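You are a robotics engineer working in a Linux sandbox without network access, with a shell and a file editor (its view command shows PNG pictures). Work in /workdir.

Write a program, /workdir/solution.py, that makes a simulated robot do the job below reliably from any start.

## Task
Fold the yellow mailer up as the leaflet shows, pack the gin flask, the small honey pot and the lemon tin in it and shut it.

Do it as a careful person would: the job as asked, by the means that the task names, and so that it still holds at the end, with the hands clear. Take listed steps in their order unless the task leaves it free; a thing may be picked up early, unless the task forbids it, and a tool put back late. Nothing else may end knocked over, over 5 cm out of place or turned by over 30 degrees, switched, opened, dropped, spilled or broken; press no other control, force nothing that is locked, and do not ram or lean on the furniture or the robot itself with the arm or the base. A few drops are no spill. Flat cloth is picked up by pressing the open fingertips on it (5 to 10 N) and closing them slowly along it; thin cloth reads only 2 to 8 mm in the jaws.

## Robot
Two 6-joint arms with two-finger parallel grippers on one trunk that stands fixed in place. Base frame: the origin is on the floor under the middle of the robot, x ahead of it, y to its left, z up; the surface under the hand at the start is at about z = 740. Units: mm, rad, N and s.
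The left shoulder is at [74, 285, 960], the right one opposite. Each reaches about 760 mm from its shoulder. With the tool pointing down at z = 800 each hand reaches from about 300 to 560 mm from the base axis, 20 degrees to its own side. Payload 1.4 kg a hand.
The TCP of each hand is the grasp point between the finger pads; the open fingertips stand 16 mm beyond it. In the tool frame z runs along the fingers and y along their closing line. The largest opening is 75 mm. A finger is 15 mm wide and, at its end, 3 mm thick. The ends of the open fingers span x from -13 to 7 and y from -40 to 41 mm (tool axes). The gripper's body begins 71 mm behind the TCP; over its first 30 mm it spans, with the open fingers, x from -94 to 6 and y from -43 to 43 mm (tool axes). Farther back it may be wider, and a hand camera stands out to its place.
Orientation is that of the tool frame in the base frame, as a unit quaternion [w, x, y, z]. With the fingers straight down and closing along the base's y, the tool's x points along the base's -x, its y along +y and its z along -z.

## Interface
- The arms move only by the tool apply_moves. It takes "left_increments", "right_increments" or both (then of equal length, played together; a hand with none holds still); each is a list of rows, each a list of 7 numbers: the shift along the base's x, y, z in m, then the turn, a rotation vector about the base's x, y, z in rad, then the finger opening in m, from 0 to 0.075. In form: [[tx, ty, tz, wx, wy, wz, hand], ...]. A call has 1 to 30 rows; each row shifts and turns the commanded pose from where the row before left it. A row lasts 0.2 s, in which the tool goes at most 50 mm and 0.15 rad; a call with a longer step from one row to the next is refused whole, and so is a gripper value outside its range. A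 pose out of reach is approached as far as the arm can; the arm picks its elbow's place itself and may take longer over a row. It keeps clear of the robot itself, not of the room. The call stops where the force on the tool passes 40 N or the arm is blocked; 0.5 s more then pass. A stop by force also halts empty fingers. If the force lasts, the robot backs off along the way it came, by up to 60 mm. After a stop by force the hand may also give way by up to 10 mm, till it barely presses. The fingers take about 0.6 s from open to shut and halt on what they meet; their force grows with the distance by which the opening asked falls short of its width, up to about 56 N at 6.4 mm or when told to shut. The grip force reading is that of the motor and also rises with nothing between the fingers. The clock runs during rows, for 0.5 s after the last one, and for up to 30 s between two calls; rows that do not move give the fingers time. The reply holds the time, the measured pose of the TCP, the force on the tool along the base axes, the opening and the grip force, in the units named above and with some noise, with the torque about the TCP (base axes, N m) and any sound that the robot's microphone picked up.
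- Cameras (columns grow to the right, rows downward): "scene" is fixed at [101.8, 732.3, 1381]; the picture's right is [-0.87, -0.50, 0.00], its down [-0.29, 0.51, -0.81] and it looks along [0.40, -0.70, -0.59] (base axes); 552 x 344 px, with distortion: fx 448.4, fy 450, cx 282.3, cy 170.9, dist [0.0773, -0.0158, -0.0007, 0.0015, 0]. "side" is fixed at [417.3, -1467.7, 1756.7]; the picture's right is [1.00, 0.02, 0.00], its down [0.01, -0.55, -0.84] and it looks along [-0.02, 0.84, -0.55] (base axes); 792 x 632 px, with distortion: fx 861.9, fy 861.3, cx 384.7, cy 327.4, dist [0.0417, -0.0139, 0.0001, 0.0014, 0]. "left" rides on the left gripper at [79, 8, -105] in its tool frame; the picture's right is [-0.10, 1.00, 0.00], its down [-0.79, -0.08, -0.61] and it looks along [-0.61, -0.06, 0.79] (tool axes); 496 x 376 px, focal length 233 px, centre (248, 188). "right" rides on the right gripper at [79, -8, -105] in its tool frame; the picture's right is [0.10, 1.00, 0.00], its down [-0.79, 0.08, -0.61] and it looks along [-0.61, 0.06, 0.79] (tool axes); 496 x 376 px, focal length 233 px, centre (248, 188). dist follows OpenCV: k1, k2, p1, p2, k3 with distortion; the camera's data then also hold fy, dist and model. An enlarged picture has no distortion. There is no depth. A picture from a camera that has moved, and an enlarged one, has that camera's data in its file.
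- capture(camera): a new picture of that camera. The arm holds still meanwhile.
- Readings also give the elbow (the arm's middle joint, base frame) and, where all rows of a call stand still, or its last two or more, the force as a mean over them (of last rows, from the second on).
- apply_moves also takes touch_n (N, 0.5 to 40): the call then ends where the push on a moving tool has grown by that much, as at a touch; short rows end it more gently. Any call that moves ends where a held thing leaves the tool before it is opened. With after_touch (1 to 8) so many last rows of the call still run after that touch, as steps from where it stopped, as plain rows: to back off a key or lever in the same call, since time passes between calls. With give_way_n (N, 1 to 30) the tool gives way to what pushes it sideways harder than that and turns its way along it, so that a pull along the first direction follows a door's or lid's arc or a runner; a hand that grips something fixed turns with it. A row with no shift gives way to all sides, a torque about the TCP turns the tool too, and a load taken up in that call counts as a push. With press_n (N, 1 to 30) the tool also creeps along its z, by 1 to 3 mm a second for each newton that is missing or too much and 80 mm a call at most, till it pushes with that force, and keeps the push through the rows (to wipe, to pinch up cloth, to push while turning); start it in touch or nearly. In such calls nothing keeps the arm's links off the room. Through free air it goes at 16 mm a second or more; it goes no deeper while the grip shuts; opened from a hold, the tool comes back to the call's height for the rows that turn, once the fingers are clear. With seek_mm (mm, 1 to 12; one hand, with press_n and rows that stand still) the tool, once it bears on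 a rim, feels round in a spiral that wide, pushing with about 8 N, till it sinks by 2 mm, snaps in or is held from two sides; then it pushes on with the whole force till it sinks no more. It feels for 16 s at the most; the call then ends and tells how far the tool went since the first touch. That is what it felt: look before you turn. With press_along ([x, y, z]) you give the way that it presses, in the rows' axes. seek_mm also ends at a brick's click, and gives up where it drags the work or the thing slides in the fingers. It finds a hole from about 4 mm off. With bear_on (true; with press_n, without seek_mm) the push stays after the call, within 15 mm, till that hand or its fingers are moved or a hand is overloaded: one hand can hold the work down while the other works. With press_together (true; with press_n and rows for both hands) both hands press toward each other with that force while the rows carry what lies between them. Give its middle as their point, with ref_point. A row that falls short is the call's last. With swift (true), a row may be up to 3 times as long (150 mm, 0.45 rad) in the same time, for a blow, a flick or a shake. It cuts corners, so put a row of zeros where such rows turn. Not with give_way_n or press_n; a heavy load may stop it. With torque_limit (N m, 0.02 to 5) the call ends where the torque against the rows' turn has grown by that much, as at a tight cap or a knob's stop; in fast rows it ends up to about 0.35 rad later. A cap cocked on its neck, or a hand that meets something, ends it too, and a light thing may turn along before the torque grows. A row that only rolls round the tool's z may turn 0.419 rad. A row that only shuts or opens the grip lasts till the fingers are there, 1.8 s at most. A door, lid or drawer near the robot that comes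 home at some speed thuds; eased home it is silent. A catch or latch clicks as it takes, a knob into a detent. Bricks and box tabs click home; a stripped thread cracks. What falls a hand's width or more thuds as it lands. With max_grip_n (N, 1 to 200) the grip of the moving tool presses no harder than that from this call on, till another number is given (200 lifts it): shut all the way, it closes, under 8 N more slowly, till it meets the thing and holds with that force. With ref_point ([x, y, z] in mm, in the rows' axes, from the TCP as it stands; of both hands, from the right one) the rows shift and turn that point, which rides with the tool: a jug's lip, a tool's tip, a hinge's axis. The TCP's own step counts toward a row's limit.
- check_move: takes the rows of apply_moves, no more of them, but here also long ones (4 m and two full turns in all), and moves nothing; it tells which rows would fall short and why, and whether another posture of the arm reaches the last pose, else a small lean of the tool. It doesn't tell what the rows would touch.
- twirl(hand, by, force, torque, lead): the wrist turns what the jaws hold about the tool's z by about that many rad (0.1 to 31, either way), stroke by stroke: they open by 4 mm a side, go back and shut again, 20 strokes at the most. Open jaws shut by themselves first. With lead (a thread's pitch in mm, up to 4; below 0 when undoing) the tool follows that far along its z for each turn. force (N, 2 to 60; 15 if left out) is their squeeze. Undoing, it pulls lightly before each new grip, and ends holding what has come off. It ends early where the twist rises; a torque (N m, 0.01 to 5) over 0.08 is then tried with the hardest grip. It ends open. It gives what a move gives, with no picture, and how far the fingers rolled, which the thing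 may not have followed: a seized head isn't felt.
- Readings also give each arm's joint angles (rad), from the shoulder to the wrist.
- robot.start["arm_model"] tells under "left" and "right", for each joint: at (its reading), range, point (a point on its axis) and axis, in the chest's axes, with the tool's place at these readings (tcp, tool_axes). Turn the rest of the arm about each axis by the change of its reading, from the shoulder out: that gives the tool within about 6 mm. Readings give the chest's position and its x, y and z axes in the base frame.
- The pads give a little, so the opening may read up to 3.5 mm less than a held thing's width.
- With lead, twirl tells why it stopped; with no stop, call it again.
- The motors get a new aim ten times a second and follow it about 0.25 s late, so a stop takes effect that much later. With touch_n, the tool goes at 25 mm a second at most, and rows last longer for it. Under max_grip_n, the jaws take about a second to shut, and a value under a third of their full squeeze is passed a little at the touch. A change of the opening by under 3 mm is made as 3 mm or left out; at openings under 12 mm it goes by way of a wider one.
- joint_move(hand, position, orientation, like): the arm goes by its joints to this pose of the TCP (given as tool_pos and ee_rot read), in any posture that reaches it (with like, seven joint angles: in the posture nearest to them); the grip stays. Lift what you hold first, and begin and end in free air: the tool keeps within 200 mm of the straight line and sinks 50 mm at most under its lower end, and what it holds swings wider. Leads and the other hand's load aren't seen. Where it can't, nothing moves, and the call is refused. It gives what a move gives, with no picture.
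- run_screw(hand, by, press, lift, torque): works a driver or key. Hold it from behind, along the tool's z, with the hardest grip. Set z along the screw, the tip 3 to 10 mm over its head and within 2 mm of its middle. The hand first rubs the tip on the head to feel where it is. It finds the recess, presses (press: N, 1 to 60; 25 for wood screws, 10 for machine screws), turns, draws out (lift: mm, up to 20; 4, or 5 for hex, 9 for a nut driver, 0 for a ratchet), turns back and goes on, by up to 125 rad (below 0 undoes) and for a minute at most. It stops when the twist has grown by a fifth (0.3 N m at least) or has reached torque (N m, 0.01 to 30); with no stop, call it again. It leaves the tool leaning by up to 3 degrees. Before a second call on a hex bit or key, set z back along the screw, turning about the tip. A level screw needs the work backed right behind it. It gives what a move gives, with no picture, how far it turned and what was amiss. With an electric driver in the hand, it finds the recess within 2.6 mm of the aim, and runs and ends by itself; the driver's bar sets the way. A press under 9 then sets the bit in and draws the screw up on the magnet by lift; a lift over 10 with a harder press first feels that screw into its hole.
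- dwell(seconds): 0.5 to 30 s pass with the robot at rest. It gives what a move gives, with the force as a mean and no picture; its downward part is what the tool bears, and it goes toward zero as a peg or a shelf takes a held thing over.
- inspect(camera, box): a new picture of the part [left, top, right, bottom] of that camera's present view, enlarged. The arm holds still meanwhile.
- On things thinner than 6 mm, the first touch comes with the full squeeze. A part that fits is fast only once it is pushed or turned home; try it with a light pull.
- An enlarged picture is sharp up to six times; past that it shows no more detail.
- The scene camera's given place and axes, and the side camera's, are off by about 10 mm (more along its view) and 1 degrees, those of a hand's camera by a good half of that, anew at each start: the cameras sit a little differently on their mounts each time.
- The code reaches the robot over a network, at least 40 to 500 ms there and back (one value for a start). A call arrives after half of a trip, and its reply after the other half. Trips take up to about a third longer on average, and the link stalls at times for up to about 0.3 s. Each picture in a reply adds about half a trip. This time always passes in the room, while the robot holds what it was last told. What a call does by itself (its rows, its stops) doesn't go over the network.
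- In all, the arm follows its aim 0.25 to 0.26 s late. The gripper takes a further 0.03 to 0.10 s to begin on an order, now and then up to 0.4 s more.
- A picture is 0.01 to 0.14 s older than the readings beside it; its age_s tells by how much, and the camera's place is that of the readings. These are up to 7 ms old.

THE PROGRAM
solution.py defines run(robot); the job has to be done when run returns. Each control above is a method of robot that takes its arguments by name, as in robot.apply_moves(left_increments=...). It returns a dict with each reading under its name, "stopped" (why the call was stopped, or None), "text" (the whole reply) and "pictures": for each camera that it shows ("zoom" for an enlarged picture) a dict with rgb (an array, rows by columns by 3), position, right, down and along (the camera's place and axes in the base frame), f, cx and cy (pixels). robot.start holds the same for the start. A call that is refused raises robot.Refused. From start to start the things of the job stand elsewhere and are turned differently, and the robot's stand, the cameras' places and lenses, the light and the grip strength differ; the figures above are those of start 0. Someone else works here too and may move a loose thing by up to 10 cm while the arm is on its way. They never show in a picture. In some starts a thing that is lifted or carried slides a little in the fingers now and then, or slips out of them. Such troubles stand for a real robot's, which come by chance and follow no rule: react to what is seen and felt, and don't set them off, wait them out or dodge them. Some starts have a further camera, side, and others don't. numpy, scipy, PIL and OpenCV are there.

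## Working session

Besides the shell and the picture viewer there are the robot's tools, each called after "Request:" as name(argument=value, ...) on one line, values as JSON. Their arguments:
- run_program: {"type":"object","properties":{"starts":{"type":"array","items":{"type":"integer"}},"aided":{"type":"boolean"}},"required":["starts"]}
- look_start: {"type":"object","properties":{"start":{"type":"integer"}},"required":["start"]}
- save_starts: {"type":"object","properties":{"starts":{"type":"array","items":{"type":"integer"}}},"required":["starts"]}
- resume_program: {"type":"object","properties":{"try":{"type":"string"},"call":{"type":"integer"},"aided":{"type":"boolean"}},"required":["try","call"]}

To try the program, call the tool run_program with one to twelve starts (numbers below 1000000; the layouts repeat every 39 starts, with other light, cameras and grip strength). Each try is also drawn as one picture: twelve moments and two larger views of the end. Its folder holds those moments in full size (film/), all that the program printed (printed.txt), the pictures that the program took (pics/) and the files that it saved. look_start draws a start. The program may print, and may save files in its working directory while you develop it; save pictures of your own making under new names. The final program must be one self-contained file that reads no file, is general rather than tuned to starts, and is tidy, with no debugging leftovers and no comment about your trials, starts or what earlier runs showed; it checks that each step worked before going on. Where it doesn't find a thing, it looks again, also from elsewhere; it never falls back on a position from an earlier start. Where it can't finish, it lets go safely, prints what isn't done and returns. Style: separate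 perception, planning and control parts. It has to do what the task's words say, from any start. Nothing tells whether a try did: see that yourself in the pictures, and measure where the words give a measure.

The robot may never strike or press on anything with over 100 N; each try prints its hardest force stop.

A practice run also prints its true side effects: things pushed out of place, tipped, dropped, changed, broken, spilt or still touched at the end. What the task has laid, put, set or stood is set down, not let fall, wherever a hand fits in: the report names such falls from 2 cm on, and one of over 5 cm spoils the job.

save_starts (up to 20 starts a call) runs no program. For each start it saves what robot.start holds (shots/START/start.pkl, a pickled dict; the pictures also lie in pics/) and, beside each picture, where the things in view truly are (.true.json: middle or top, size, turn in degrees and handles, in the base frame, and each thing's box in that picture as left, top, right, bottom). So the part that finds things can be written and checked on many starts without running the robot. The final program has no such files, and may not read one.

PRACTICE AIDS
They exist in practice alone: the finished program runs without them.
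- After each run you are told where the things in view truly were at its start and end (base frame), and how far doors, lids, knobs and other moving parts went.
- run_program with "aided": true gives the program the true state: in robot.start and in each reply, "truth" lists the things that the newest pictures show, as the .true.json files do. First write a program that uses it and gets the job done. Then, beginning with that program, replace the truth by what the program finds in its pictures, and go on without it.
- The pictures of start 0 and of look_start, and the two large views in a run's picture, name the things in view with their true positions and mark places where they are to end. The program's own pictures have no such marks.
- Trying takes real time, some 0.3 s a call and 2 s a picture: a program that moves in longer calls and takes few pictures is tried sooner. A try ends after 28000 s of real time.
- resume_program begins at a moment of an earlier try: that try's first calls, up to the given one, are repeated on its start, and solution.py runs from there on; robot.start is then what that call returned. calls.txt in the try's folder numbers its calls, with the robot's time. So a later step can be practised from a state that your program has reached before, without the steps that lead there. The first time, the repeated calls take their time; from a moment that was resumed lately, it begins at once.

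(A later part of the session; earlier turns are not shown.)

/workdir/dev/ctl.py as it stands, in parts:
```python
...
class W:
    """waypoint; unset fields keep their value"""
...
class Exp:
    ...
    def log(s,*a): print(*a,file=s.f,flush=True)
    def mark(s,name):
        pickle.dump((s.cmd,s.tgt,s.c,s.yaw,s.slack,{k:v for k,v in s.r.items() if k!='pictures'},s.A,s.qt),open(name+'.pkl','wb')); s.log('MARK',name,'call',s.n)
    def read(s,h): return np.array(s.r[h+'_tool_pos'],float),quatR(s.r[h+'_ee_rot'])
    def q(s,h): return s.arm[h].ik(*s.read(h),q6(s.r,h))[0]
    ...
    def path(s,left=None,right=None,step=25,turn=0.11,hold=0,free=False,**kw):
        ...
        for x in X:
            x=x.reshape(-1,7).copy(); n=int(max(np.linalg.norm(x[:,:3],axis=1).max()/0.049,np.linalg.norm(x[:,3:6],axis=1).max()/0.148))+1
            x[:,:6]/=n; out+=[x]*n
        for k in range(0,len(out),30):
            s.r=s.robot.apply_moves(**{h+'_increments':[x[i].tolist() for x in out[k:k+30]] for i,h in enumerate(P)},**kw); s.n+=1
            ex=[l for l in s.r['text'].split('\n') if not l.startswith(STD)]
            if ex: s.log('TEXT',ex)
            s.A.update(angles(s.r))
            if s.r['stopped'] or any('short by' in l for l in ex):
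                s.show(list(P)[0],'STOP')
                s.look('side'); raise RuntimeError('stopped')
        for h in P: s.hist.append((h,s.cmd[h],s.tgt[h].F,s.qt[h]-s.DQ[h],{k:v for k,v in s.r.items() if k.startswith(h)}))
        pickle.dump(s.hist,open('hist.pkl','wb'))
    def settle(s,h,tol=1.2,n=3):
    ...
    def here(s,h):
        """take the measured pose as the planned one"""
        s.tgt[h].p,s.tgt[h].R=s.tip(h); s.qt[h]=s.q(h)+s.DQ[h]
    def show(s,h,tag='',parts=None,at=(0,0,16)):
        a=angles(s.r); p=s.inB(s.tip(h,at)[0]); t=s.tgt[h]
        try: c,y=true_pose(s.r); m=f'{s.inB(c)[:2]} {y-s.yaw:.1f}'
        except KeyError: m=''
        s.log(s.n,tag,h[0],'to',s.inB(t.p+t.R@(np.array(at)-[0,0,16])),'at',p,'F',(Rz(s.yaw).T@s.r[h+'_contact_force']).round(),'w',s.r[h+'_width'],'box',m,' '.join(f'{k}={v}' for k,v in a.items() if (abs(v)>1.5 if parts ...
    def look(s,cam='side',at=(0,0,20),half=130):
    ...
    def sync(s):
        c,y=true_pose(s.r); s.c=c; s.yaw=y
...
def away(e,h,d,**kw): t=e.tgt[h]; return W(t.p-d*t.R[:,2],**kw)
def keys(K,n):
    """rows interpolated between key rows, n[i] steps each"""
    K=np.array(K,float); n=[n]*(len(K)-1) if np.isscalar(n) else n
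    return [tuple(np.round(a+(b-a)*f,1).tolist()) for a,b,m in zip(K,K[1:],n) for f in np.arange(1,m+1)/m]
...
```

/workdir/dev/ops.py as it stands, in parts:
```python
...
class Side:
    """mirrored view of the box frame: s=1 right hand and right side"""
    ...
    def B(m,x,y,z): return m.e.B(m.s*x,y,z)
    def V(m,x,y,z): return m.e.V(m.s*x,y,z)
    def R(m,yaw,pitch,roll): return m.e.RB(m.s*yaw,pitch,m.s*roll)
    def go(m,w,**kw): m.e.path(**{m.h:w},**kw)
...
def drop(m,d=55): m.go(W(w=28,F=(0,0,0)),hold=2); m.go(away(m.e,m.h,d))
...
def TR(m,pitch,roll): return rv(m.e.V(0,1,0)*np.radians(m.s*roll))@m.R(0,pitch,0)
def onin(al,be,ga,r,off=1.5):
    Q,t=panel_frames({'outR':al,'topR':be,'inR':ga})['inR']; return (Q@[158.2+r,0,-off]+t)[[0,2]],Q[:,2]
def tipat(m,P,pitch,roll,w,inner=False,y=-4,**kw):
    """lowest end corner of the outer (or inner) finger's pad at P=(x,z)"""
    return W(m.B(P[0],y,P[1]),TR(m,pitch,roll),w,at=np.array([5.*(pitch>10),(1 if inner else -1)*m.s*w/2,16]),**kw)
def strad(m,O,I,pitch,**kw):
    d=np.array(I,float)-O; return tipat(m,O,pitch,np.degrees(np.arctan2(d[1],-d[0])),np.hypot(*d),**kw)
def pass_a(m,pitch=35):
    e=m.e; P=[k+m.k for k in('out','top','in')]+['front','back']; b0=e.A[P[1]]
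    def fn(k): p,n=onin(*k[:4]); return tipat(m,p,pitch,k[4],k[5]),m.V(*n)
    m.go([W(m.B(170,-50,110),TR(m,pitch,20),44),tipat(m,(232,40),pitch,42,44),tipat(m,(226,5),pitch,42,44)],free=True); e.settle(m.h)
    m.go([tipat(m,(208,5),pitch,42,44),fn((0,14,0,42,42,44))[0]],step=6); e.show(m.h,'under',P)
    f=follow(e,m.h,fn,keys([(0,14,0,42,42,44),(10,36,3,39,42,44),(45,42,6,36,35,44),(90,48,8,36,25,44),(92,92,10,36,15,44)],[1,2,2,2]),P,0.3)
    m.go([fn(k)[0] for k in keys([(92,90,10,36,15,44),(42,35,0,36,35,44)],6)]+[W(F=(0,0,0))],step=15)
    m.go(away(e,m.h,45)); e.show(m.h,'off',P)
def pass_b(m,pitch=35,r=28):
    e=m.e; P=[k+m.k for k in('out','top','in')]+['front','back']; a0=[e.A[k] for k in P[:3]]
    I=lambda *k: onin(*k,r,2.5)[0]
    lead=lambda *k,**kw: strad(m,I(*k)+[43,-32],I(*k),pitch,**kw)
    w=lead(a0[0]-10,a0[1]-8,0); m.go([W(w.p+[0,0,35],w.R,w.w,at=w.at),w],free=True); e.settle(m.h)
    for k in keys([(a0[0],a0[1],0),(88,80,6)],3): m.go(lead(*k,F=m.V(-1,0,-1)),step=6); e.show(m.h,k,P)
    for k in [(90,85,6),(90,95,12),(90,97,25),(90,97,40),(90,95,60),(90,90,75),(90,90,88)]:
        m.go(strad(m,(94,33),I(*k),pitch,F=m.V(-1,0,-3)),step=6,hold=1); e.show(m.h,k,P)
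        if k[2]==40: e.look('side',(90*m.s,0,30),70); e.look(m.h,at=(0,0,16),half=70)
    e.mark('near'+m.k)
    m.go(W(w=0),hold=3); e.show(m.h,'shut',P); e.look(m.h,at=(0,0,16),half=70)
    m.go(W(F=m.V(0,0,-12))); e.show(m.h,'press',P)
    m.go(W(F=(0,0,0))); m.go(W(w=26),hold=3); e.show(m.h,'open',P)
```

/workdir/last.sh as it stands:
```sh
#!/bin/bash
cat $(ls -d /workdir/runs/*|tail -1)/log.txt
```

Request:
resume_program(try="072_start0", call=165, aided=true)

```text
start 0: the program ran to its end; ended at 355 s after 13 calls; force stops 0; side effects: kit box left front ear is still touched; kit box left back ear is still touched; kit box right roll is still touched; picture: runs/073_start0/film.png
truly, at the start (base frame, mm): yellow mailer middle [398.0, -63.0, 741.0], turned -98.0 degrees; gin flask middle [425.0, 259.0, 751.0], turned 180.0 degrees; yellow mailer inside top [402.0, -63.0, 743.0], turned -98.0 degrees; small honey pot middle [303.0, -439.0, 756.0], turned 156.0 degrees; lemon tin middle [421.0, -387.0, 749.0], turned 136.0 degrees; yellow mailer left front ear middle [334.0, 62.0, 741.0], turned to -0.0 degrees (shut 90.0, open 0.0); yellow mailer front wall middle [317.0, -50.0, 741.0], turned to 0.0 degrees (shut 90.0, open 0.0); yellow mailer left outer wall middle [416.0, 59.0, 741.0], turned to -0.0 degrees (shut 90.0, open 0.0); yellow mailer left wall top middle [421.0, 91.0, 741.0], turned to 0.0 degrees (shut 90.0, open 0.0); yellow mailer right inner wall middle [371.0, -247.0, 741.0], turned to 0.0 degrees (shut 90.0, open 0.0); yellow mailer right wall top middle [376.0, -216.0, 741.0], turned to 0.0 degrees (shut 90.0, open 0.0); yellow mailer right front ear middle [301.0, -163.0, 741.0], turned to -0.0 degrees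 (shut 90.0, open 0.0); yellow mailer right outer wall middle [381.0, -184.0, 741.0], turned to -0.0 degrees (shut 90.0, open 0.0); yellow mailer left inner wall middle [426.0, 122.0, 741.0], turned to 0.0 degrees (shut 90.0, open 0.0); yellow mailer left back ear middle [496.0, 38.0, 741.0], turned to 0.0 degrees (shut 90.0, open 0.0); yellow mailer right back ear middle [463.0, -187.0, 741.0], turned to 0.0 degrees (shut 90.0, open 0.0)
truly, at the end (base frame, mm): yellow mailer middle [406.0, -9.0, 741.0], turned -84.0 degrees; gin flask middle [425.0, 263.0, 751.0], turned 178.0 degrees; small honey pot middle [303.0, -439.0, 756.0], turned 156.0 degrees; lemon tin middle [421.0, -387.0, 749.0], turned 136.0 degrees; yellow mailer left back ear middle [428.0, 85.0, 770.0], turned to 87.4 degrees (shut 90.0, open 0.0); yellow mailer right wall top middle [416.0, -98.0, 799.0], turned to 93.9 degrees (shut 90.0, open 0.0); yellow mailer left front ear middle [366.0, 79.0, 769.0], turned to 85.3 degrees (shut 90.0, open 0.0); yellow mailer left outer wall middle [393.0, 113.0, 742.0], turned to 0.8 degrees (shut 90.0, open 0.0); yellow mailer right inner wall middle [416.0, -95.0, 770.0], turned to 86.5 degrees (shut 90.0, open 0.0); yellow mailer right outer wall middle [416.0, -101.0, 771.0], turned to 90.4 degrees (shut 90.0, open 0.0); yellow mailer right front ear middle [386.0, -101.0, 769.0], turned to 90.0 degrees (shut 90.0, open 0.0); yellow mailer right back ear middle [448.0, -95.0, 770.0], turned to 90.0 degrees (shut 90.0, open 0.0); yellow mailer left wall top middle [389.0, 145.0, 743.0], turned to 16.6 degrees (shut 90.0, open 0.0); yellow mailer right lid wing middle [478.0, -105.0, 852.0], turned to 0.1 degrees (shut 90.0, open 0.0); yellow mailer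 left lid wing middle [456.0, 100.0, 852.0], turned to -1.3 degrees (shut 90.0, open 0.0); yellow mailer left inner wall middle [386.0, 175.0, 753.0], turned to 0.4 degrees (shut 90.0, open 0.0)
truly, parts that move: yellow mailer left front ear turns from 90 (shut) to 0 (open) degrees: -0 at the start, -0 to 86.5 on the way, 85.3 at the end; yellow mailer front wall turns from 90 (shut) to 0 (open) degrees: 0 at the start, 0 to 89.6 on the way, 89.6 at the end; yellow mailer left outer wall turns from 90 (shut) to 0 (open) degrees: -0 at the start, -0 to 0.9 on the way, 0.8 at the end; yellow mailer left wall top turns from 90 (shut) to 0 (open) degrees: 0 at the start, 0 to 16.6 on the way, 16.6 at the end; yellow mailer right inner wall turns from 90 (shut) to 0 (open) degrees: 0 at the start, 0 to 99.5 on the way, 86.5 at the end; yellow mailer right wall top turns from 90 (shut) to 0 (open) degrees: 0 at the start, 0 to 98.8 on the way, 93.9 at the end; yellow mailer right front ear turns from 90 (shut) to 0 (open) degrees: -0 at the start, -0 to 90.7 on the way, 90 at the end; yellow mailer right outer wall turns from 90 (shut) to 0 (open) degrees: -0 at the start, -0 to 90.4 on the way, 90.4 at the end
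```

```bash
cd /workdir; ./last.sh
```

```text
1 26 r to [83.8  0.1 19.7] at [83.5  0.5 24.9] F [ 4. -4.  5.] w 25.3 box [0. 0.] 0.0 inR=59.6 outR=90.4 topR=98.5 feR=90.7 front=89.6 [l feL/f-1:3,35=-2 beL/f-1:3,14=-3]
1  l to [-91.4  29.5  22.2] at [-94.6  24.1  18.7] F [-2. -0. 14.] w 2.1 box [0. 0.] 0.0 inR=59.6 outR=90.4 topR=98.5 feR=90.7 front=89.6 [l feL/f-1:3,35=-2 beL/f-1:3,14=-3]
TEXT ['heard: click, click', 'stopped in row 3 (right hand): the held thing left the tool; the commanded pose is now the measured one']
2 STOP r to [89.8  0.1 20.2] at [90.4  3.  26.1] F [-0.  0. -1.] w 14.5 box [-0.7  4.1] 1.6 inR=99.5 outR=89.6 beL=87.9 feR=89.5 topR=79.6 feL=86.0 beR=89.5 topL=16.6 [l feL/f-1:3,35=2 beL/f-1:3,14=-3] [r outR/f-1:3,42=-0 topR/f-1:3,42=1 inR/f1:3,14=3]
3  l to [-91.4  29.5  22.2] at [-95.2  27.7  21.2] F [ 0. -0.  0.] w 2.1 box [-0.7  4.1] 1.8 inR=99.5 outR=89.6 feR=89.5 topR=79.6 [l feL/f-1:3,35=2 beL/f-1:3,14=-3]
4 open r to [90.4  3.  26.1] at [91.2  3.1 26.2] F [-1.  3. -2.] w 26.5 box [-0.7  4.1] 1.8 inR=99.5 outR=89.6 feR=89.5 topR=79.6 [l feL/f-1:3,35=1 beL/f-1:3,14=-3]
4  l to [-91.4  29.5  22.2] at [-95.4  27.5  21.1] F [-0.  1. -0.] w 2.1 box [-0.7  4.1] 1.8 inR=99.5 outR=89.6 feR=89.5 topR=79.6 [l feL/f-1:3,35=1 beL/f-1:3,14=-3]
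5 off r to [ 90. -10.  75.] at [ 90.8 -11.   74.6] F [-0. -1. -3.] w 26.5 box [0. 0.] 0.0 topR=79.6 inR=99.5 feR=89.5 outR=89.6 [l feL/f-1:3,35=0 beL/f-1:3,14=-3]
MARK B call 7
  settle [0.5] 0.5
9 on r to [90.  0. 61.] at [89.1  0.1 62.9] F [-1. -2.  5.] w 0.0 box [-0.1 -1. ] 0.2 topR=79.6 inR=99.5 outR=89.6 feR=89.5 [l feL/f-1:3,35=-0 beL/f-1:3,14=-3]
10 5 r to [90.  0. 61.] at [88.6 -1.  61.7] F [ 1. -4. 10.] w 0.0 box [-0.1 -1. ] 0.2 topR=80.5 inR=98.7 outR=89.8 feR=89.5 [l feL/f-1:3,35=-0 beL/f-1:3,14=-3]
11 10 r to [90.  0. 61.] at [88.  -1.9 60.4] F [ 0. -2. 14.] w 0.0 box [-0.1 -1. ] 0.2 topR=85.7 inR=93.6 outR=89.9 feR=89.5 [l feL/f-1:3,35=-0 beL/f-1:3,14=-3]
12 15 r to [90.  0. 61.] at [87.4 -3.3 58.3] F [ 1. -1. 17.] w 0.0 box [-0.1 -1. ] 0.2 topR=93.9 inR=86.5 outR=90.4 feR=90.0 [l feL/f-1:3,35=-0 beL/f-1:3,14=-3]
MARK C call 13
```

View /workdir/v/a.png

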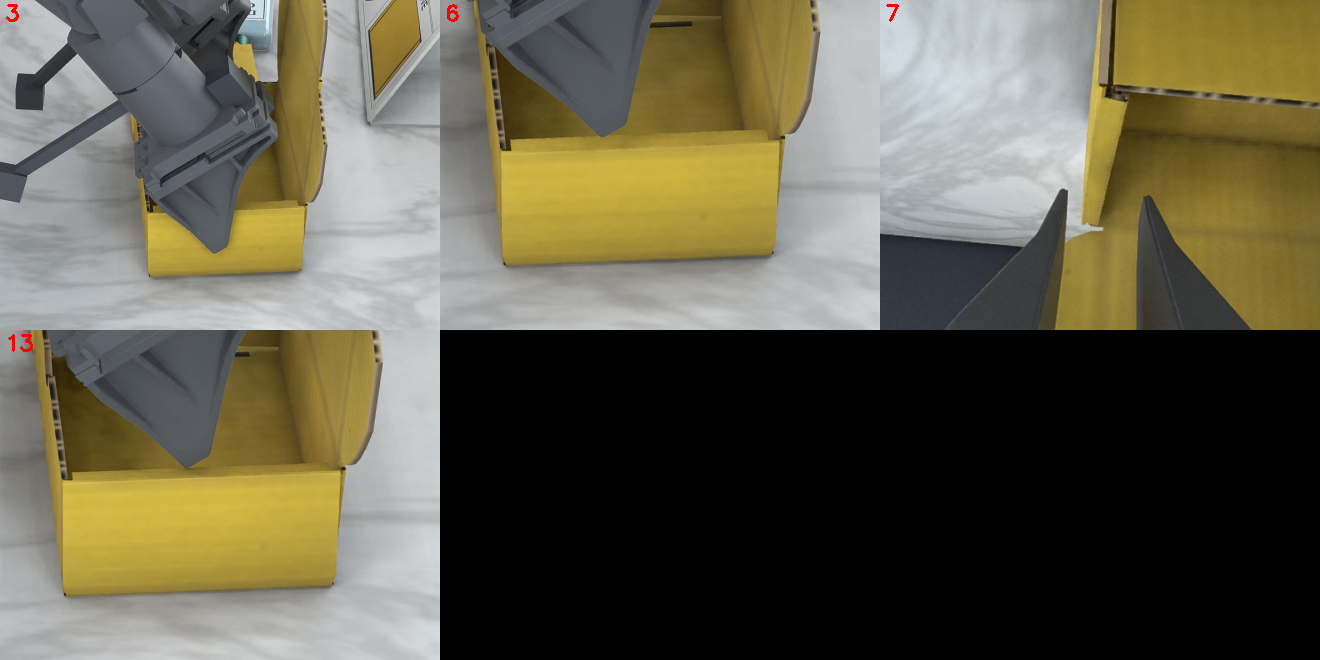

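```bash
cd /workdir
python - <<'E'
s=open('dev/ctl.py').read()
s=s.replace("""            if s.r['stopped'] or any('short by' in l for l in ex):
""","""            if s.r['stopped'] and 'held thing' in s.r['stopped']:
                for a in s.arm: s.cmd[a]=s.read(a); s.qt[a]=s.q(a)+s.DQ[a]; s.slack[a]*=0
                s.path(left=W(),right=W()); break
            if s.r['stopped'] or any('short by' in l for l in ex):
""")
open('dev/ctl.py','w').write(s)
s=open('dev/ops.py').read()
s=s[:s.index('def pass_b')]+'''def pass_b(m,pitch=35):
    e=m.e; P=[k+m.k for k in('out','top','in')]+['front','back']; a0=[e.A[k] for k in P[:3]]
    I=lambda *k: onin(*k,2.5)[0]
    lead=lambda *k,**kw: strad(m,I(*k)+[48,-34],I(*k),pitch,**kw)
    w=lead(a0[0]-10,a0[1]-8,0,34); m.go([W(w.p+[0,0,35],w.R,w.w,at=w.at),w],free=True); e.settle(m.h)
    m.go([lead(*k,34,F=m.V(-1,0,-1)) for k in keys([(a0[0],a0[1],0),(88,80,6)],3)],step=6); e.show(m.h,'lead',P)
    m.go([strad(m,(95,o),I(*k),pitch,F=m.V(-1,0,-2)) for o,k in [(30,(90,85,6,35)),(30,(90,95,12,36)),(28,(90,97,25,38)),(26,(90,97,40,40)),(22,(90,95,58,43))]],step=6); e.show(m.h,58,P)
    G=lambda roll,w,**kw: tipat(m,(97,18),pitch,roll,w,**kw)
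    m.go(G(-5,26,F=(0,0,0)),hold=2); e.show(m.h,26,P)
    m.go(G(-5,14),hold=2); e.show(m.h,14,P)
    m.go(W(w=0),hold=3); e.show(m.h,'shut',P)
    m.go(W(w=26),hold=3); e.show(m.h,'open',P); e.sync()
    m.go([W(m.B(90,-10,45),m.R(0,35,0),26),W(m.B(90,-10,75))]); e.show(m.h,'off',P)
    m.go([W(m.B(90,0,72),m.R(0,35,0),0)],hold=3); m.go([W(m.B(90,0,61)),W(F=(0,0,-13))],step=5,hold=2); e.show(m.h,'press',P)
    m.go([W(F=(0,0,0)),W(m.B(90,0,72))]); e.show(m.h,'done',P)
def holdwall(m,pitch=35):
    e=m.e; m.go([W(m.B(90,-10,75),m.R(0,pitch,0),30)],hold=2); m.go([W(m.B(90,-4,36))],step=12); m.go(W(w=0),hold=3); m.go(W(F=(0,0,-5)))
def nudge(m,wall,pitch=35):
    e=m.e; y=wall*22+(2 if wall<0 else -8)
    m.go([tipat(m,(108,70),pitch,0,40,y=y),tipat(m,(108,25),pitch,0,40,y=y),tipat(m,(80,25),pitch,0,40,y=y),tipat(m,(108,25),pitch,0,40,y=y)],step=12,free=True)
'''
open('dev/ops.py','w').write(s)
E
cat > solution.py <<'E'
import sys; sys.path.insert(0,'/workdir/dev')
from ops import *
@guard
def run(robot):
    e=Exp(robot,'073_start0/C'); R=Side(e,1); L=Side(e,-1)
    e.cmd['left']=e.read('left'); e.here('left'); e.tgt['left'].F=np.zeros(3); e.slack['left']*=0
    P=['outR','topR','inR','front','back','feL','beL']
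    R.go([W(F=(0,0,0)),W(R.B(90,0,72))]); e.sync(); holdwall(R); e.show('right','hold',P)
    drop(L,60); e.look('side',(0,0,40),110); e.show('left','off',P); e.sync()
    a=lambda x,y,z: tipat(L,(x,z),35,0,50,y=y)
    L.go([a(110,-20,75),a(110,-20,25),a(78,-20,25),a(110,-20,25),a(110,15,25),a(78,15,25),a(110,15,25),a(110,0,75)],step=12,free=True); e.look('left'); e.show('left','nudged',P); e.mark('N')
    pass_a(L); e.look('scene',(-60,0,50),120); e.sync(); e.mark('A')
    pass_b(L); L.go(W(L.B(190,-30,130),L.R(0,15,0))); drop(R,60); R.go(W(R.B(190,-30,130),R.R(0,15,0)))
    e.look('side',(0,0,60),150); e.look('scene',(0,0,60),150); e.show('left','end'); e.sync(); e.mark('B')
E
```

```text
(no output)
```

Request:
resume_program(try="073_start0", call=178, aided=true)

```text
start 0: the program ran to its end; ended at 367 s after 10 calls; force stops 0; side effects: kit box left front ear is still touched; kit box right side is still touched; kit box right inner is still touched; picture: runs/074_start0/film.png
truly, at the start (base frame, mm): yellow mailer middle [398.0, -63.0, 741.0], turned -98.0 degrees; gin flask middle [425.0, 259.0, 751.0], turned 180.0 degrees; yellow mailer inside top [402.0, -63.0, 743.0], turned -98.0 degrees; small honey pot middle [303.0, -439.0, 756.0], turned 156.0 degrees; lemon tin middle [421.0, -387.0, 749.0], turned 136.0 degrees; yellow mailer left front ear middle [334.0, 62.0, 741.0], turned to -0.0 degrees (shut 90.0, open 0.0); yellow mailer front wall middle [317.0, -50.0, 741.0], turned to 0.0 degrees (shut 90.0, open 0.0); yellow mailer left outer wall middle [416.0, 59.0, 741.0], turned to -0.0 degrees (shut 90.0, open 0.0); yellow mailer left wall top middle [421.0, 91.0, 741.0], turned to 0.0 degrees (shut 90.0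, open 0.0); yellow mailer right inner wall middle [371.0, -247.0, 741.0], turned to 0.0 degrees (shut 90.0, open 0.0); yellow mailer right wall top middle [376.0, -216.0, 741.0], turned to 0.0 degrees (shut 90.0, open 0.0); yellow mailer right front ear middle [301.0, -163.0, 741.0], turned to -0.0 degrees (shut 90.0, open 0.0); yellow mailer right outer wall middle [381.0, -184.0, 741.0], turned to -0.0 degrees (shut 90.0, open 0.0); yellow mailer left inner wall middle [426.0, 122.0, 741.0], turned to 0.0 degrees (shut 90.0, open 0.0); yellow mailer left back ear middle [496.0, 38.0, 741.0], turned to 0.0 degrees (shut 90.0, open 0.0); yellow mailer right back ear middle [463.0, -187.0, 741.0], turned to 0.0 degrees (shut 90.0, open 0.0)
truly, at the end (base frame, mm): yellow mailer middle [407.0, -8.0, 742.0], turned -84.0 degrees; gin flask middle [425.0, 263.0, 751.0], turned 178.0 degrees; small honey pot middle [303.0, -439.0, 756.0], turned 156.0 degrees; lemon tin middle [421.0, -387.0, 749.0], turned 136.0 degrees; yellow mailer right wall top middle [417.0, -98.0, 799.0], turned to 93.8 degrees (shut 90.0, open 0.0); yellow mailer right front ear middle [386.0, -101.0, 769.0], turned to 89.5 degrees (shut 90.0, open 0.0); yellow mailer right outer wall middle [417.0, -101.0, 771.0], turned to 89.7 degrees (shut 90.0, open 0.0); yellow mailer right inner wall middle [416.0, -95.0, 771.0], turned to 86.7 degrees (shut 90.0, open 0.0); yellow mailer left front ear middle [366.0, 74.0, 769.0], turned to 98.2 degrees (shut 90.0, open 0.0); yellow mailer right back ear middle [448.0, -94.0, 770.0], turned to 89.5 degrees (shut 90.0, open 0.0); yellow mailer left back ear middle [428.0, 86.0, 770.0], turned to 87.4 degrees (shut 90.0, open 0.0); yellow mailer front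 wall middle [353.0, -14.0, 770.0], turned to 89.5 degrees (shut 90.0, open 0.0); yellow mailer left outer wall middle [393.0, 114.0, 742.0], turned to 0.8 degrees (shut 90.0, open 0.0); yellow mailer right lid wing middle [479.0, -104.0, 852.0], turned to 0.1 degrees (shut 90.0, open 0.0); yellow mailer left wall top middle [390.0, 146.0, 743.0], turned to 16.6 degrees (shut 90.0, open 0.0); yellow mailer back wall middle [462.0, -2.0, 771.0], turned to 86.9 degrees (shut 90.0, open 0.0)
truly, parts that move: yellow mailer left front ear turns from 90 (shut) to 0 (open) degrees: -0 at the start, -0 to 98.2 on the way, 98.2 at the end; yellow mailer front wall turns from 90 (shut) to 0 (open) degrees: 0 at the start, 0 to 89.6 on the way, 89.5 at the end; yellow mailer left outer wall turns from 90 (shut) to 0 (open) degrees: -0 at the start, -0 to 0.9 on the way, 0.8 at the end; yellow mailer left wall top turns from 90 (shut) to 0 (open) degrees: 0 at the start, 0 to 16.6 on the way, 16.6 at the end; yellow mailer right inner wall turns from 90 (shut) to 0 (open) degrees: 0 at the start, 0 to 99.5 on the way, 86.7 at the end; yellow mailer right wall top turns from 90 (shut) to 0 (open) degrees: 0 at the start, 0 to 98.7 on the way, 93.8 at the end; yellow mailer right front ear turns from 90 (shut) to 0 (open) degrees: -0 at the start, -0 to 90.7 on the way, 89.5 at the end; yellow mailer right outer wall turns from 90 (shut) to 0 (open) degrees: -0 at the start, -0 to 90.4 on the way, 89.7 at the end
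ERR stopped
```

```bash
cd /workdir; ./last.sh
```

```text
5 hold r to [90. -4. 36.] at [91.6 -7.5 33.1] F [-1. -1.  8.] w 8.7 box [-0.9  1.1] 0.1 beL=87.5 topR=93.8 outR=89.6 inR=86.7 feL=85.4 front=89.6 [r feR/f1:3,21=2]
8 off l to [-96.  -18.8  59. ] at [-94.4 -22.5  56.9] F [ 3.  3. -4.] w 28.1 box [-0.9  1.1] 0.1 topR=93.8 outR=89.7 inR=86.7 feL=81.4 beL=87.4 front=89.6 [r feR/f1:3,21=2]
GAP 2
TOUCH 28 (9, 'left', 'feL/f1:3,14=-3') (18, 'left', 'lid/f-1:-87,56=-2 beL/f1:3,14=-3 wingL/f1:-87,56=-1') (22, 'left', 'lid/f-1:-87,56=-2 wingL/f1:-87,56=-1')
TEXT ['left hand out of reach, approached as far as the arm can: row 11 (row 11: the arm would meet the other arm; short by 10.0 mm and 0.0 rad)']
9 STOP l to [-85.    4.1  77.9] at [-66.6 -19.   25.3] F [-5. -2.  0.] w 50.1 box [0. 0.] 0.0 topR=93.8 feR=89.5 outR=89.7 inR=86.7 feL=98.2 beR=89.5 beL=87.4 front=89.5 topL=16.6 back=86.9 [l feL/f1:3,35=2] [r feR/f1:3,21=1 outR/f-1:3,28=2 topR/f1:-10,21=-1 inR/f1:-15,14=-3]
```

View /workdir/v/a.png

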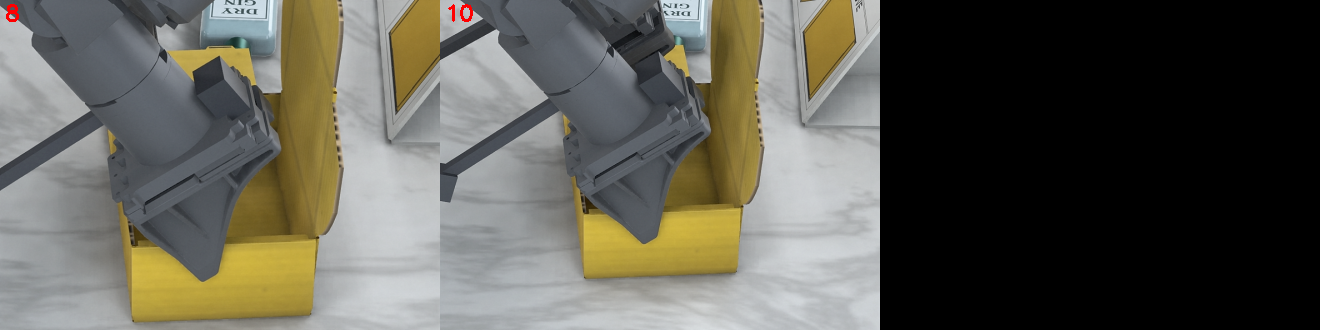

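```bash
cd /workdir
cat > solution.py <<'E'
import sys; sys.path.insert(0,'/workdir/dev')
from ops import *
@guard
def run(robot):
    e=Exp(robot,'073_start0/C'); R=Side(e,1); L=Side(e,-1)
    e.cmd['left']=e.read('left'); e.here('left'); e.tgt['left'].F=np.zeros(3); e.slack['left']*=0
    P=['outR','topR','inR','front','back','feL','beL']
    R.go([W(F=(0,0,0)),W(R.B(90,0,72))]); e.sync(); holdwall(R); e.show('right','hold',P)
    L.go(W(w=18,F=(0,0,0)),hold=2); L.go(away(e,'left',70)); e.sync()
    a=lambda x,y,z: W(L.B(x,y,z),TR(L,25,35),0)
    L.go([W(L.B(110,-30,80)),a(115,-20,70),a(110,-20,28),a(80,-20,28),a(110,-20,28),a(110,18,28),a(80,18,28),a(110,18,28),a(125,0,75)],step=12,free=True); e.look('left'); e.show('left','nudged',P); e.mark('N')
    pass_a(L); e.look('scene',(-60,0,50),120); e.sync(); e.mark('A')
    pass_b(L); L.go(W(L.B(190,-30,130),L.R(0,15,0))); drop(R,60); R.go(W(R.B(190,-30,130),R.R(0,15,0)))
    e.look('side',(0,0,60),150); e.look('scene',(0,0,60),150); e.show('left','end'); e.sync(); e.mark('B')
E
```

```text
(no output)
```

Request:
resume_program(try="073_start0", call=178, aided=true)

```text
start 0: the program ran to its end; ended at 425 s after 43 calls; force stops 0; side effects: none; picture: runs/075_start0/film.png
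truly, at the start (base frame, mm): yellow mailer middle [398.0, -63.0, 741.0], turned -98.0 degrees; gin flask middle [425.0, 259.0, 751.0], turned 180.0 degrees; yellow mailer inside top [402.0, -63.0, 743.0], turned -98.0 degrees; small honey pot middle [303.0, -439.0, 756.0], turned 156.0 degrees; lemon tin middle [421.0, -387.0, 749.0], turned 136.0 degrees; yellow mailer left front ear middle [334.0, 62.0, 741.0], turned to -0.0 degrees (shut 90.0, open 0.0); yellow mailer front wall middle [317.0, -50.0, 741.0], turned to 0.0 degrees (shut 90.0, open 0.0); yellow mailer left outer wall middle [416.0, 59.0, 741.0], turned to -0.0 degrees (shut 90.0, open 0.0); yellow mailer left wall top middle [421.0, 91.0, 741.0], turned to 0.0 degrees (shut 90.0, open 0.0); yellow mailer right inner wall middle [371.0, -247.0, 741.0], turned to 0.0 degrees (shut 90.0, open 0.0); yellow mailer right wall top middle [376.0, -216.0, 741.0], turned to 0.0 degrees (shut 90.0, open 0.0); yellow mailer right front ear middle [301.0, -163.0, 741.0], turned to -0.0 degrees (shut 90.0, open 0.0); yellow mailer right outer wall middle [381.0, -184.0, 741.0], turned to -0.0 degrees (shut 90.0, open 0.0); yellow mailer left inner wall middle [426.0, 122.0, 741.0], turned to 0.0 degrees (shut 90.0, open 0.0); yellow mailer left back ear middle [496.0, 38.0, 741.0], turned to 0.0 degrees (shut 90.0, open 0.0); yellow mailer right back ear middle [463.0, -187.0, 741.0], turned to 0.0 degrees (shut 90.0, open 0.0)
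truly, at the end (base frame, mm): yellow mailer middle [411.0, -15.0, 741.0], turned -85.0 degrees; gin flask middle [425.0, 263.0, 751.0], turned 178.0 degrees; yellow mailer inside top [415.0, -14.0, 743.0], turned -85.0 degrees; small honey pot middle [303.0, -439.0, 756.0], turned 156.0 degrees; lemon tin middle [421.0, -387.0, 749.0], turned 136.0 degrees; yellow mailer left wall top middle [400.0, 115.0, 789.0], turned to 54.2 degrees (shut 90.0, open 0.0); yellow mailer right lid wing middle [480.0, -112.0, 852.0], turned to 0.0 degrees (shut 90.0, open 0.0); yellow mailer left inner wall middle [402.0, 87.0, 802.0], turned to 57.2 degrees (shut 90.0, open 0.0); yellow mailer right wall top middle [419.0, -105.0, 799.0], turned to 92.4 degrees (shut 90.0, open 0.0); yellow mailer left lid wing middle [463.0, 93.0, 852.0], turned to -1.3 degrees (shut 90.0, open 0.0); yellow mailer right front ear middle [388.0, -107.0, 770.0], turned to 89.4 degrees (shut 90.0, open 0.0); yellow mailer right outer wall middle [419.0, -108.0, 771.0], turned to 89.5 degrees (shut 90.0, open 0.0); yellow mailer left outer wall middle [401.0, 97.0, 764.0], turned to 49.3 degrees (shut 90.0, open 0.0); yellow mailer right inner wall middle [418.0, -101.0, 771.0], turned to 86.9 degrees (shut 90.0, open 0.0); yellow mailer left front ear middle [372.0, 72.0, 770.0], turned to 89.3 degrees (shut 90.0, open 0.0); yellow mailer right back ear middle [450.0, -102.0, 770.0], turned to 89.4 degrees (shut 90.0, open 0.0)
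truly, parts that move: yellow mailer left front ear turns from 90 (shut) to 0 (open) degrees: -0 at the start, -0 to 95.2 on the way, 89.3 at the end; yellow mailer front wall turns from 90 (shut) to 0 (open) degrees: 0 at the start, 0 to 89.6 on the way, 87.7 at the end; yellow mailer left outer wall turns from 90 (shut) to 0 (open) degrees: -0 at the start, -0 to 90.5 on the way, 49.3 at the end; yellow mailer left wall top turns from 90 (shut) to 0 (open) degrees: 0 at the start, 0 to 98.9 on the way, 54.2 at the end; yellow mailer right inner wall turns from 90 (shut) to 0 (open) degrees: 0 at the start, 0 to 87.4 on the way, 86.9 at the end; yellow mailer right wall top turns from 90 (shut) to 0 (open) degrees: 0 at the start, 0 to 94 on the way, 92.4 at the end; yellow mailer right front ear turns from 90 (shut) to 0 (open) degrees: -0 at the start, -0 to 90 on the way, 89.4 at the end; yellow mailer right outer wall turns from 90 (shut) to 0 (open) degrees: -0 at the start, -0 to 90.4 on the way, 89.5 at the end
```

```bash
cd /workdir; ./last.sh
```

```text
5 hold r to [90. -4. 36.] at [91.6 -7.5 33.6] F [-3.  2.  7.] w 8.7 box [-0.9  1.1] 0.1 beL=87.4 topR=93.9 outR=89.6 inR=86.6 feL=85.4 front=89.6 [r feR/f1:3,21=2]
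TOUCH 34 (14, 'left', 'feL/f-1:3,14=-3') (24, 'left', 'beL/f-1:3,14=-3 wingL/body=-9') (27, 'left', 'wingL/body=-2')
10 nudged l to [-125.    0.   75.] at [-125.7   -1.7   73. ] F [ 4.  5. -4.] w 0.0 box [0. 0.] -0.3 topR=93.9 outR=89.6 inR=86.6 feL=95.2 beL=91.3 [r feR/f1:3,14=1]
MARK N call 10
  settle [9.6, 0.8] 0.8
13 under l to [-184.7    0.1   27.2] at [-184.3   -0.2   26. ] F [-2. -1. -4.] w 43.7 box [0. 0.] -0.1 inL=0.9 topL=17.6 outL=1.7 front=89.5 [r feR/f1:3,14=0 outR/f-1:3,28=2 topR/f1:-10,21=-2 inR/f1:3,14=-3]
    14 (10.0, 36.0, 3.0, 39.0, 42.0, 44.0) f 0.3 err [0.4 1.1 0.7] lag 0.8 c 5.8 outL=11.4 topL=27.9 inL=5.4 front=89.5 back=86.9
    15 (27.5, 39.0, 4.5, 37.5, 38.5, 44.0) f 0.4 err [2.6 0.4 4.3] lag 3.9 c 5.6 outL=22.5 topL=36.7 inL=9.1 front=89.5 back=86.9
    16 (45.0, 42.0, 6.0, 36.0, 35.0, 44.0) f 1.0 err [-0.5  0.  -0.2] lag -0.4 c 4.4 outL=45.4 topL=36.5 inL=9.3 front=89.5 back=86.9
    17 (67.5, 45.0, 7.0, 36.0, 30.0, 44.0) f 0.9 err [-1.3  0.   0.5] lag -1.4 c 2.7 outL=73.4 topL=31.8 inL=7.4 front=89.5 back=86.9
    18 (90.0, 48.0, 8.0, 36.0, 25.0, 44.0) f 0.5 err [6.2 2.1 3.5] lag 0.6 c 2.2 outL=90.5 topL=39.7 inL=9.8 front=89.5 back=86.9
    19 (91.0, 70.0, 9.0, 36.0, 20.0, 44.0) f 0.7 err [6.1 1.9 1.6] lag -0.6 c 3.4 outL=90.5 topL=64.3 inL=11.0 front=89.5 back=86.9
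    20 (92.0, 92.0, 10.0, 36.0, 15.0, 44.0) f 0.5 err [ 2.1  0.7 -1.7] lag 1.2 c 5.6 outL=90.5 topL=88.0 inL=9.8 front=89.5 back=86.9
22 off l to [-152.3  -25.7  125.4] at [-151.8  -24.1  124.7] F [ 3.  3. -1.] w 43.7 box [ 1.  -0.1] -0.2 inL=1.5 front=89.5 topL=43.1 back=87.0 [r feR/f1:3,14=0 outR/f-1:3,28=2 topR/f1:-10,21=-2 inR/f1:3,14=-3]
MARK A call 23
  settle [1.6, 4.3, 4.5] 2.4
28 lead l to [-80.7   0.1  50.8] at [-79.7  -3.9  50.5] F [-4. -2.  3.] w 58.9 box [0. 0.] 0.1 topL=70.4 inL=4.9 outL=90.5 [r feR/f1:3,21=1 outR/f-1:-10,21=1 topR/f1:-10,21=-1 inR/f1:3,14=-2]
29 58 l to [-79.7   0.1  24. ] at [-81.4   0.4  29.8] F [-6. -4.  4.] w 30.6 box [0.1 1. ] 0.1 topL=98.9 inL=45.5 outL=90.5 front=89.4 [r feR/f1:3,14=1 outR/f-1:3,28=1 topR/f1:-10,21=-1 inR/f1:-15,14=-3]
30 26 l to [-83.8   0.1  19.7] at [-85.3   1.8  27.1] F [-4. -3.  4.] w 24.4 box [1.1 0.9] 0.0 inL=58.7 topL=98.7 outL=90.4 front=89.4 [r feR/f1:3,14=1 outR/f-1:3,28=2 topR/f1:-10,21=-1 inR/f1:-15,14=-3]
31 14 l to [-89.8   0.1  20.2] at [-86.7   4.4  30. ] F [1. 0. 2.] w 16.1 box [2.2 1.8] -0.9 inL=91.7 topL=76.2 outL=90.5 front=89.4 [r feR/f1:3,14=-0 outR/f1:-15,14=3 topR/f1:-10,21=-3 inR/f1:3,14=-3]
32 shut l to [-89.8   0.1  20.2] at [-88.6   4.5  29.7] F [-2. -2.  2.] w 9.0 box [4.3 2.6] -0.8 inL=107.9 topL=72.3 outL=90.4 [l feL/f1:3,14=1] [r feR/f1:3,14=-1 outR/f1:-15,14=2 topR/f1:-10,21=-3 inR/f1:3,14=-3]
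33 open l to [-89.8   0.1  20.2] at [-84.8   4.8  29.8] F [ 0. -0.  2.] w 26.0 box [4.3 2.6] -0.8 inL=87.5 topL=69.7 outL=88.0 [r feR/f1:3,14=-1 outR/f1:3,14=2 topR/f1:-10,21=-3 inR/f1:3,14=-3]
34 off l to [-90. -10.  75.] at [-91.8 -10.9  73. ] F [-2. -1. -4.] w 26.0 box [0. 0.] 0.7 inL=57.7 topL=54.7 outL=51.9 [r feR/f-1:3,14=3 outR/f-1:-15,14=-1 topR/f-1:-10,21=1 inR/f1:3,14=-1]
36 press l to [-90.   0.  61.] at [-92.7  -5.8  57.4] F [ 1. -1. 14.] w 0.0 box [0. 0.] 0.7 inL=62.0 topL=58.3 outL=49.9 [r feR/f-1:3,14=3 outR/f-1:-15,14=-1 topR/f-1:-10,21=1 inR/f1:3,14=-0]
37 done l to [-90.   0.  72.] at [-90.4  -3.7  68.8] F [-1. -1. -4.] w 0.0 box [0. 0.] 0.7 inL=57.8 topL=54.7 outL=50.0 [r feR/f-1:3,14=3 outR/f-1:-15,14=-1 topR/f-1:-10,21=1 inR/f1:3,14=-0]
43 end l to [-190.  -30.  130.] at [-192.   -32.6  129.8] F [ 0. -2. -1.] w 0.0 box [2.1 0.8] -0.3 topL=54.2 inL=57.2 topR=92.4 feR=89.4 outR=89.5 outL=49.3 inR=86.9 feL=89.3 beR=89.4
MARK B call 43
```

View /workdir/v/a.png

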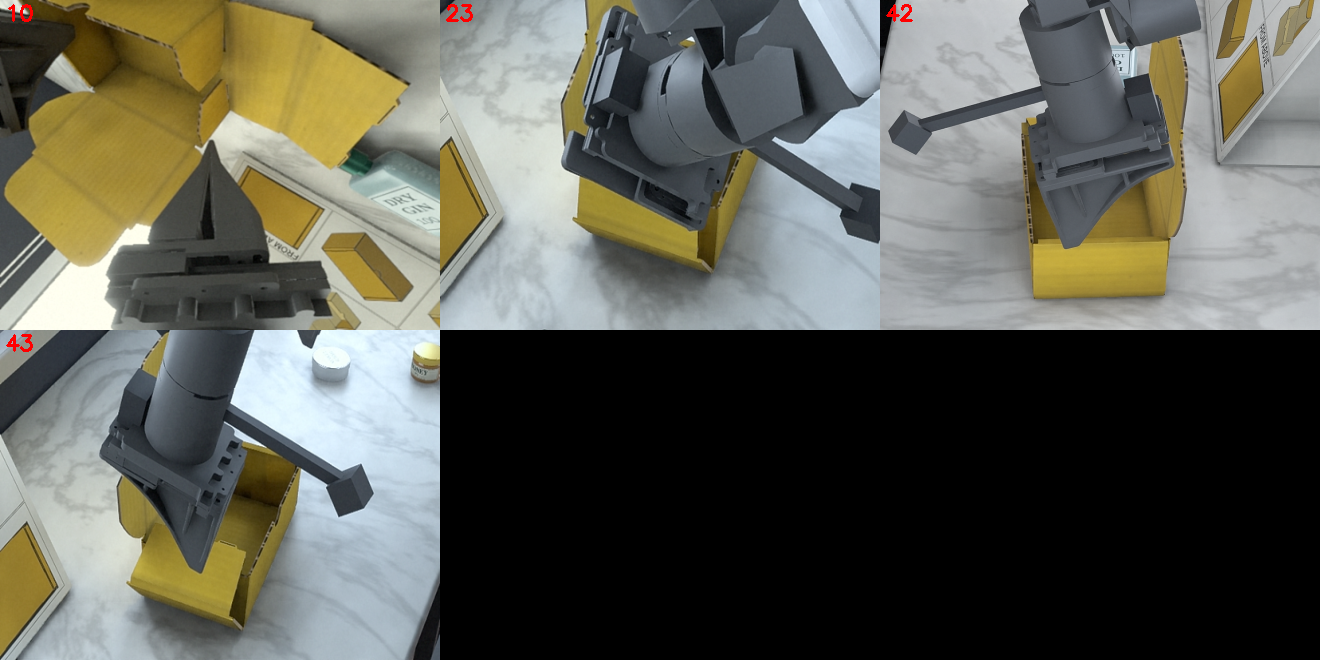

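```bash
cd /workdir
python - <<'E'
s=open('dev/ops.py').read()
s=s.replace("""    m.go(G(-5,14),hold=2); e.show(m.h,14,P)
    m.go(W(w=0),hold=3); e.show(m.h,'shut',P)
""","""    m.go(G(-5,14),hold=1); m.go(W(w=0),hold=3); e.show(m.h,'shut',P); e.mark('shut')
    seat(m)
def seat(m):
    e=m.e; P=[k+m.k for k in('out','top','in')]+['front','back']
    m.go(W(w=0),hold=3,max_grip_n=10); e.show(m.h,'light',P); e.log(e.r[m.h+'_gripper_force'])
    for F in(8,14,20): m.go(W(F=(0,0,-F)),hold=1); e.show(m.h,F,P)
    m.go(W(F=(0,0,0)),max_grip_n=200)
""")
open('dev/ops.py','w').write(s)
E
cat > solution.py <<'E'
import sys; sys.path.insert(0,'/workdir/dev')
from ops import *
@guard
def run(robot):
    e=Exp(robot,'075_start0/A'); R=Side(e,1); L=Side(e,-1)
    pass_b(L); L.go(W(L.B(190,-30,130),L.R(0,15,0))); drop(R,60); R.go(W(R.B(190,-30,130),R.R(0,15,0)))
    e.look('side',(0,0,60),150); e.look('scene',(0,0,60),150); e.show('left','end'); e.sync(); e.mark('B')
E
```

```text
(no output)
```

Request:
resume_program(try="075_start0", call=201, aided=true)

```text
start 0: the program ran to its end; ended at 432 s after 25 calls; force stops 0; side effects: none; picture: runs/076_start0/film.png
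truly, at the start (base frame, mm): yellow mailer middle [398.0, -63.0, 741.0], turned -98.0 degrees; gin flask middle [425.0, 259.0, 751.0], turned 180.0 degrees; yellow mailer inside top [402.0, -63.0, 743.0], turned -98.0 degrees; small honey pot middle [303.0, -439.0, 756.0], turned 156.0 degrees; lemon tin middle [421.0, -387.0, 749.0], turned 136.0 degrees; yellow mailer left front ear middle [334.0, 62.0, 741.0], turned to -0.0 degrees (shut 90.0, open 0.0); yellow mailer front wall middle [317.0, -50.0, 741.0], turned to 0.0 degrees (shut 90.0, open 0.0); yellow mailer left outer wall middle [416.0, 59.0, 741.0], turned to -0.0 degrees (shut 90.0, open 0.0); yellow mailer left wall top middle [421.0, 91.0, 741.0], turned to 0.0 degrees (shut 90.0, open 0.0); yellow mailer right inner wall middle [371.0, -247.0, 741.0], turned to 0.0 degrees (shut 90.0, open 0.0); yellow mailer right wall top middle [376.0, -216.0, 741.0], turned to 0.0 degrees (shut 90.0, open 0.0); yellow mailer right front ear middle [301.0, -163.0, 741.0], turned to -0.0 degrees (shut 90.0, open 0.0); yellow mailer right outer wall middle [381.0, -184.0, 741.0], turned to -0.0 degrees (shut 90.0, open 0.0); yellow mailer left inner wall middle [426.0, 122.0, 741.0], turned to 0.0 degrees (shut 90.0, open 0.0); yellow mailer left back ear middle [496.0, 38.0, 741.0], turned to 0.0 degrees (shut 90.0, open 0.0); yellow mailer right back ear middle [463.0, -187.0, 741.0], turned to 0.0 degrees (shut 90.0, open 0.0)
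truly, at the end (base frame, mm): yellow mailer middle [412.0, -15.0, 741.0], turned -86.0 degrees; gin flask middle [425.0, 263.0, 751.0], turned 178.0 degrees; yellow mailer inside top [416.0, -15.0, 743.0], turned -86.0 degrees; small honey pot middle [303.0, -439.0, 756.0], turned 156.0 degrees; lemon tin middle [421.0, -387.0, 749.0], turned 136.0 degrees; yellow mailer right lid wing middle [476.0, -114.0, 853.0], turned to 0.0 degrees (shut 90.0, open 0.0); yellow mailer right wall top middle [419.0, -105.0, 799.0], turned to 93.4 degrees (shut 90.0, open 0.0); yellow mailer left lid wing middle [460.0, 92.0, 853.0], turned to -1.3 degrees (shut 90.0, open 0.0); yellow mailer left wall top middle [405.0, 75.0, 800.0], turned to 83.8 degrees (shut 90.0, open 0.0); yellow mailer right outer wall middle [419.0, -108.0, 771.0], turned to 89.5 degrees (shut 90.0, open 0.0); yellow mailer right inner wall middle [418.0, -101.0, 771.0], turned to 85.9 degrees (shut 90.0, open 0.0); yellow mailer left front ear middle [374.0, 72.0, 769.0], turned to 89.7 degrees (shut 90.0, open 0.0); yellow mailer left outer wall middle [405.0, 78.0, 771.0], turned to 89.6 degrees (shut 90.0, open 0.0); yellow mailer left inner wall middle [405.0, 71.0, 772.0], turned to 95.7 degrees (shut 90.0, open 0.0); yellow mailer left back ear middle [435.0, 77.0, 769.0], turned to 89.7 degrees (shut 90.0, open 0.0); yellow mailer lid middle [468.0, -11.0, 852.0], turned to -0.9 degrees (shut 90.0, open 0.0)
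truly, parts that move: yellow mailer left front ear turns from 90 (shut) to 0 (open) degrees: -0 at the start, -0 to 95.2 on the way, 89.7 at the end; yellow mailer front wall turns from 90 (shut) to 0 (open) degrees: 0 at the start, 0 to 89.6 on the way, 89.5 at the end; yellow mailer left outer wall turns from 90 (shut) to 0 (open) degrees: -0 at the start, -0 to 90.5 on the way, 89.6 at the end; yellow mailer left wall top turns from 90 (shut) to 0 (open) degrees: 0 at the start, 0 to 98.9 on the way, 83.8 at the end; yellow mailer right inner wall turns from 90 (shut) to 0 (open) degrees: 0 at the start, 0 to 86.6 on the way, 85.9 at the end; yellow mailer right wall top turns from 90 (shut) to 0 (open) degrees: 0 at the start, 0 to 94.1 on the way, 93.4 at the end; yellow mailer right front ear turns from 90 (shut) to 0 (open) degrees: -0 at the start, -0 to 90 on the way, 89.5 at the end; yellow mailer right outer wall turns from 90 (shut) to 0 (open) degrees: -0 at the start, -0 to 90.4 on the way, 89.5 at the end
```

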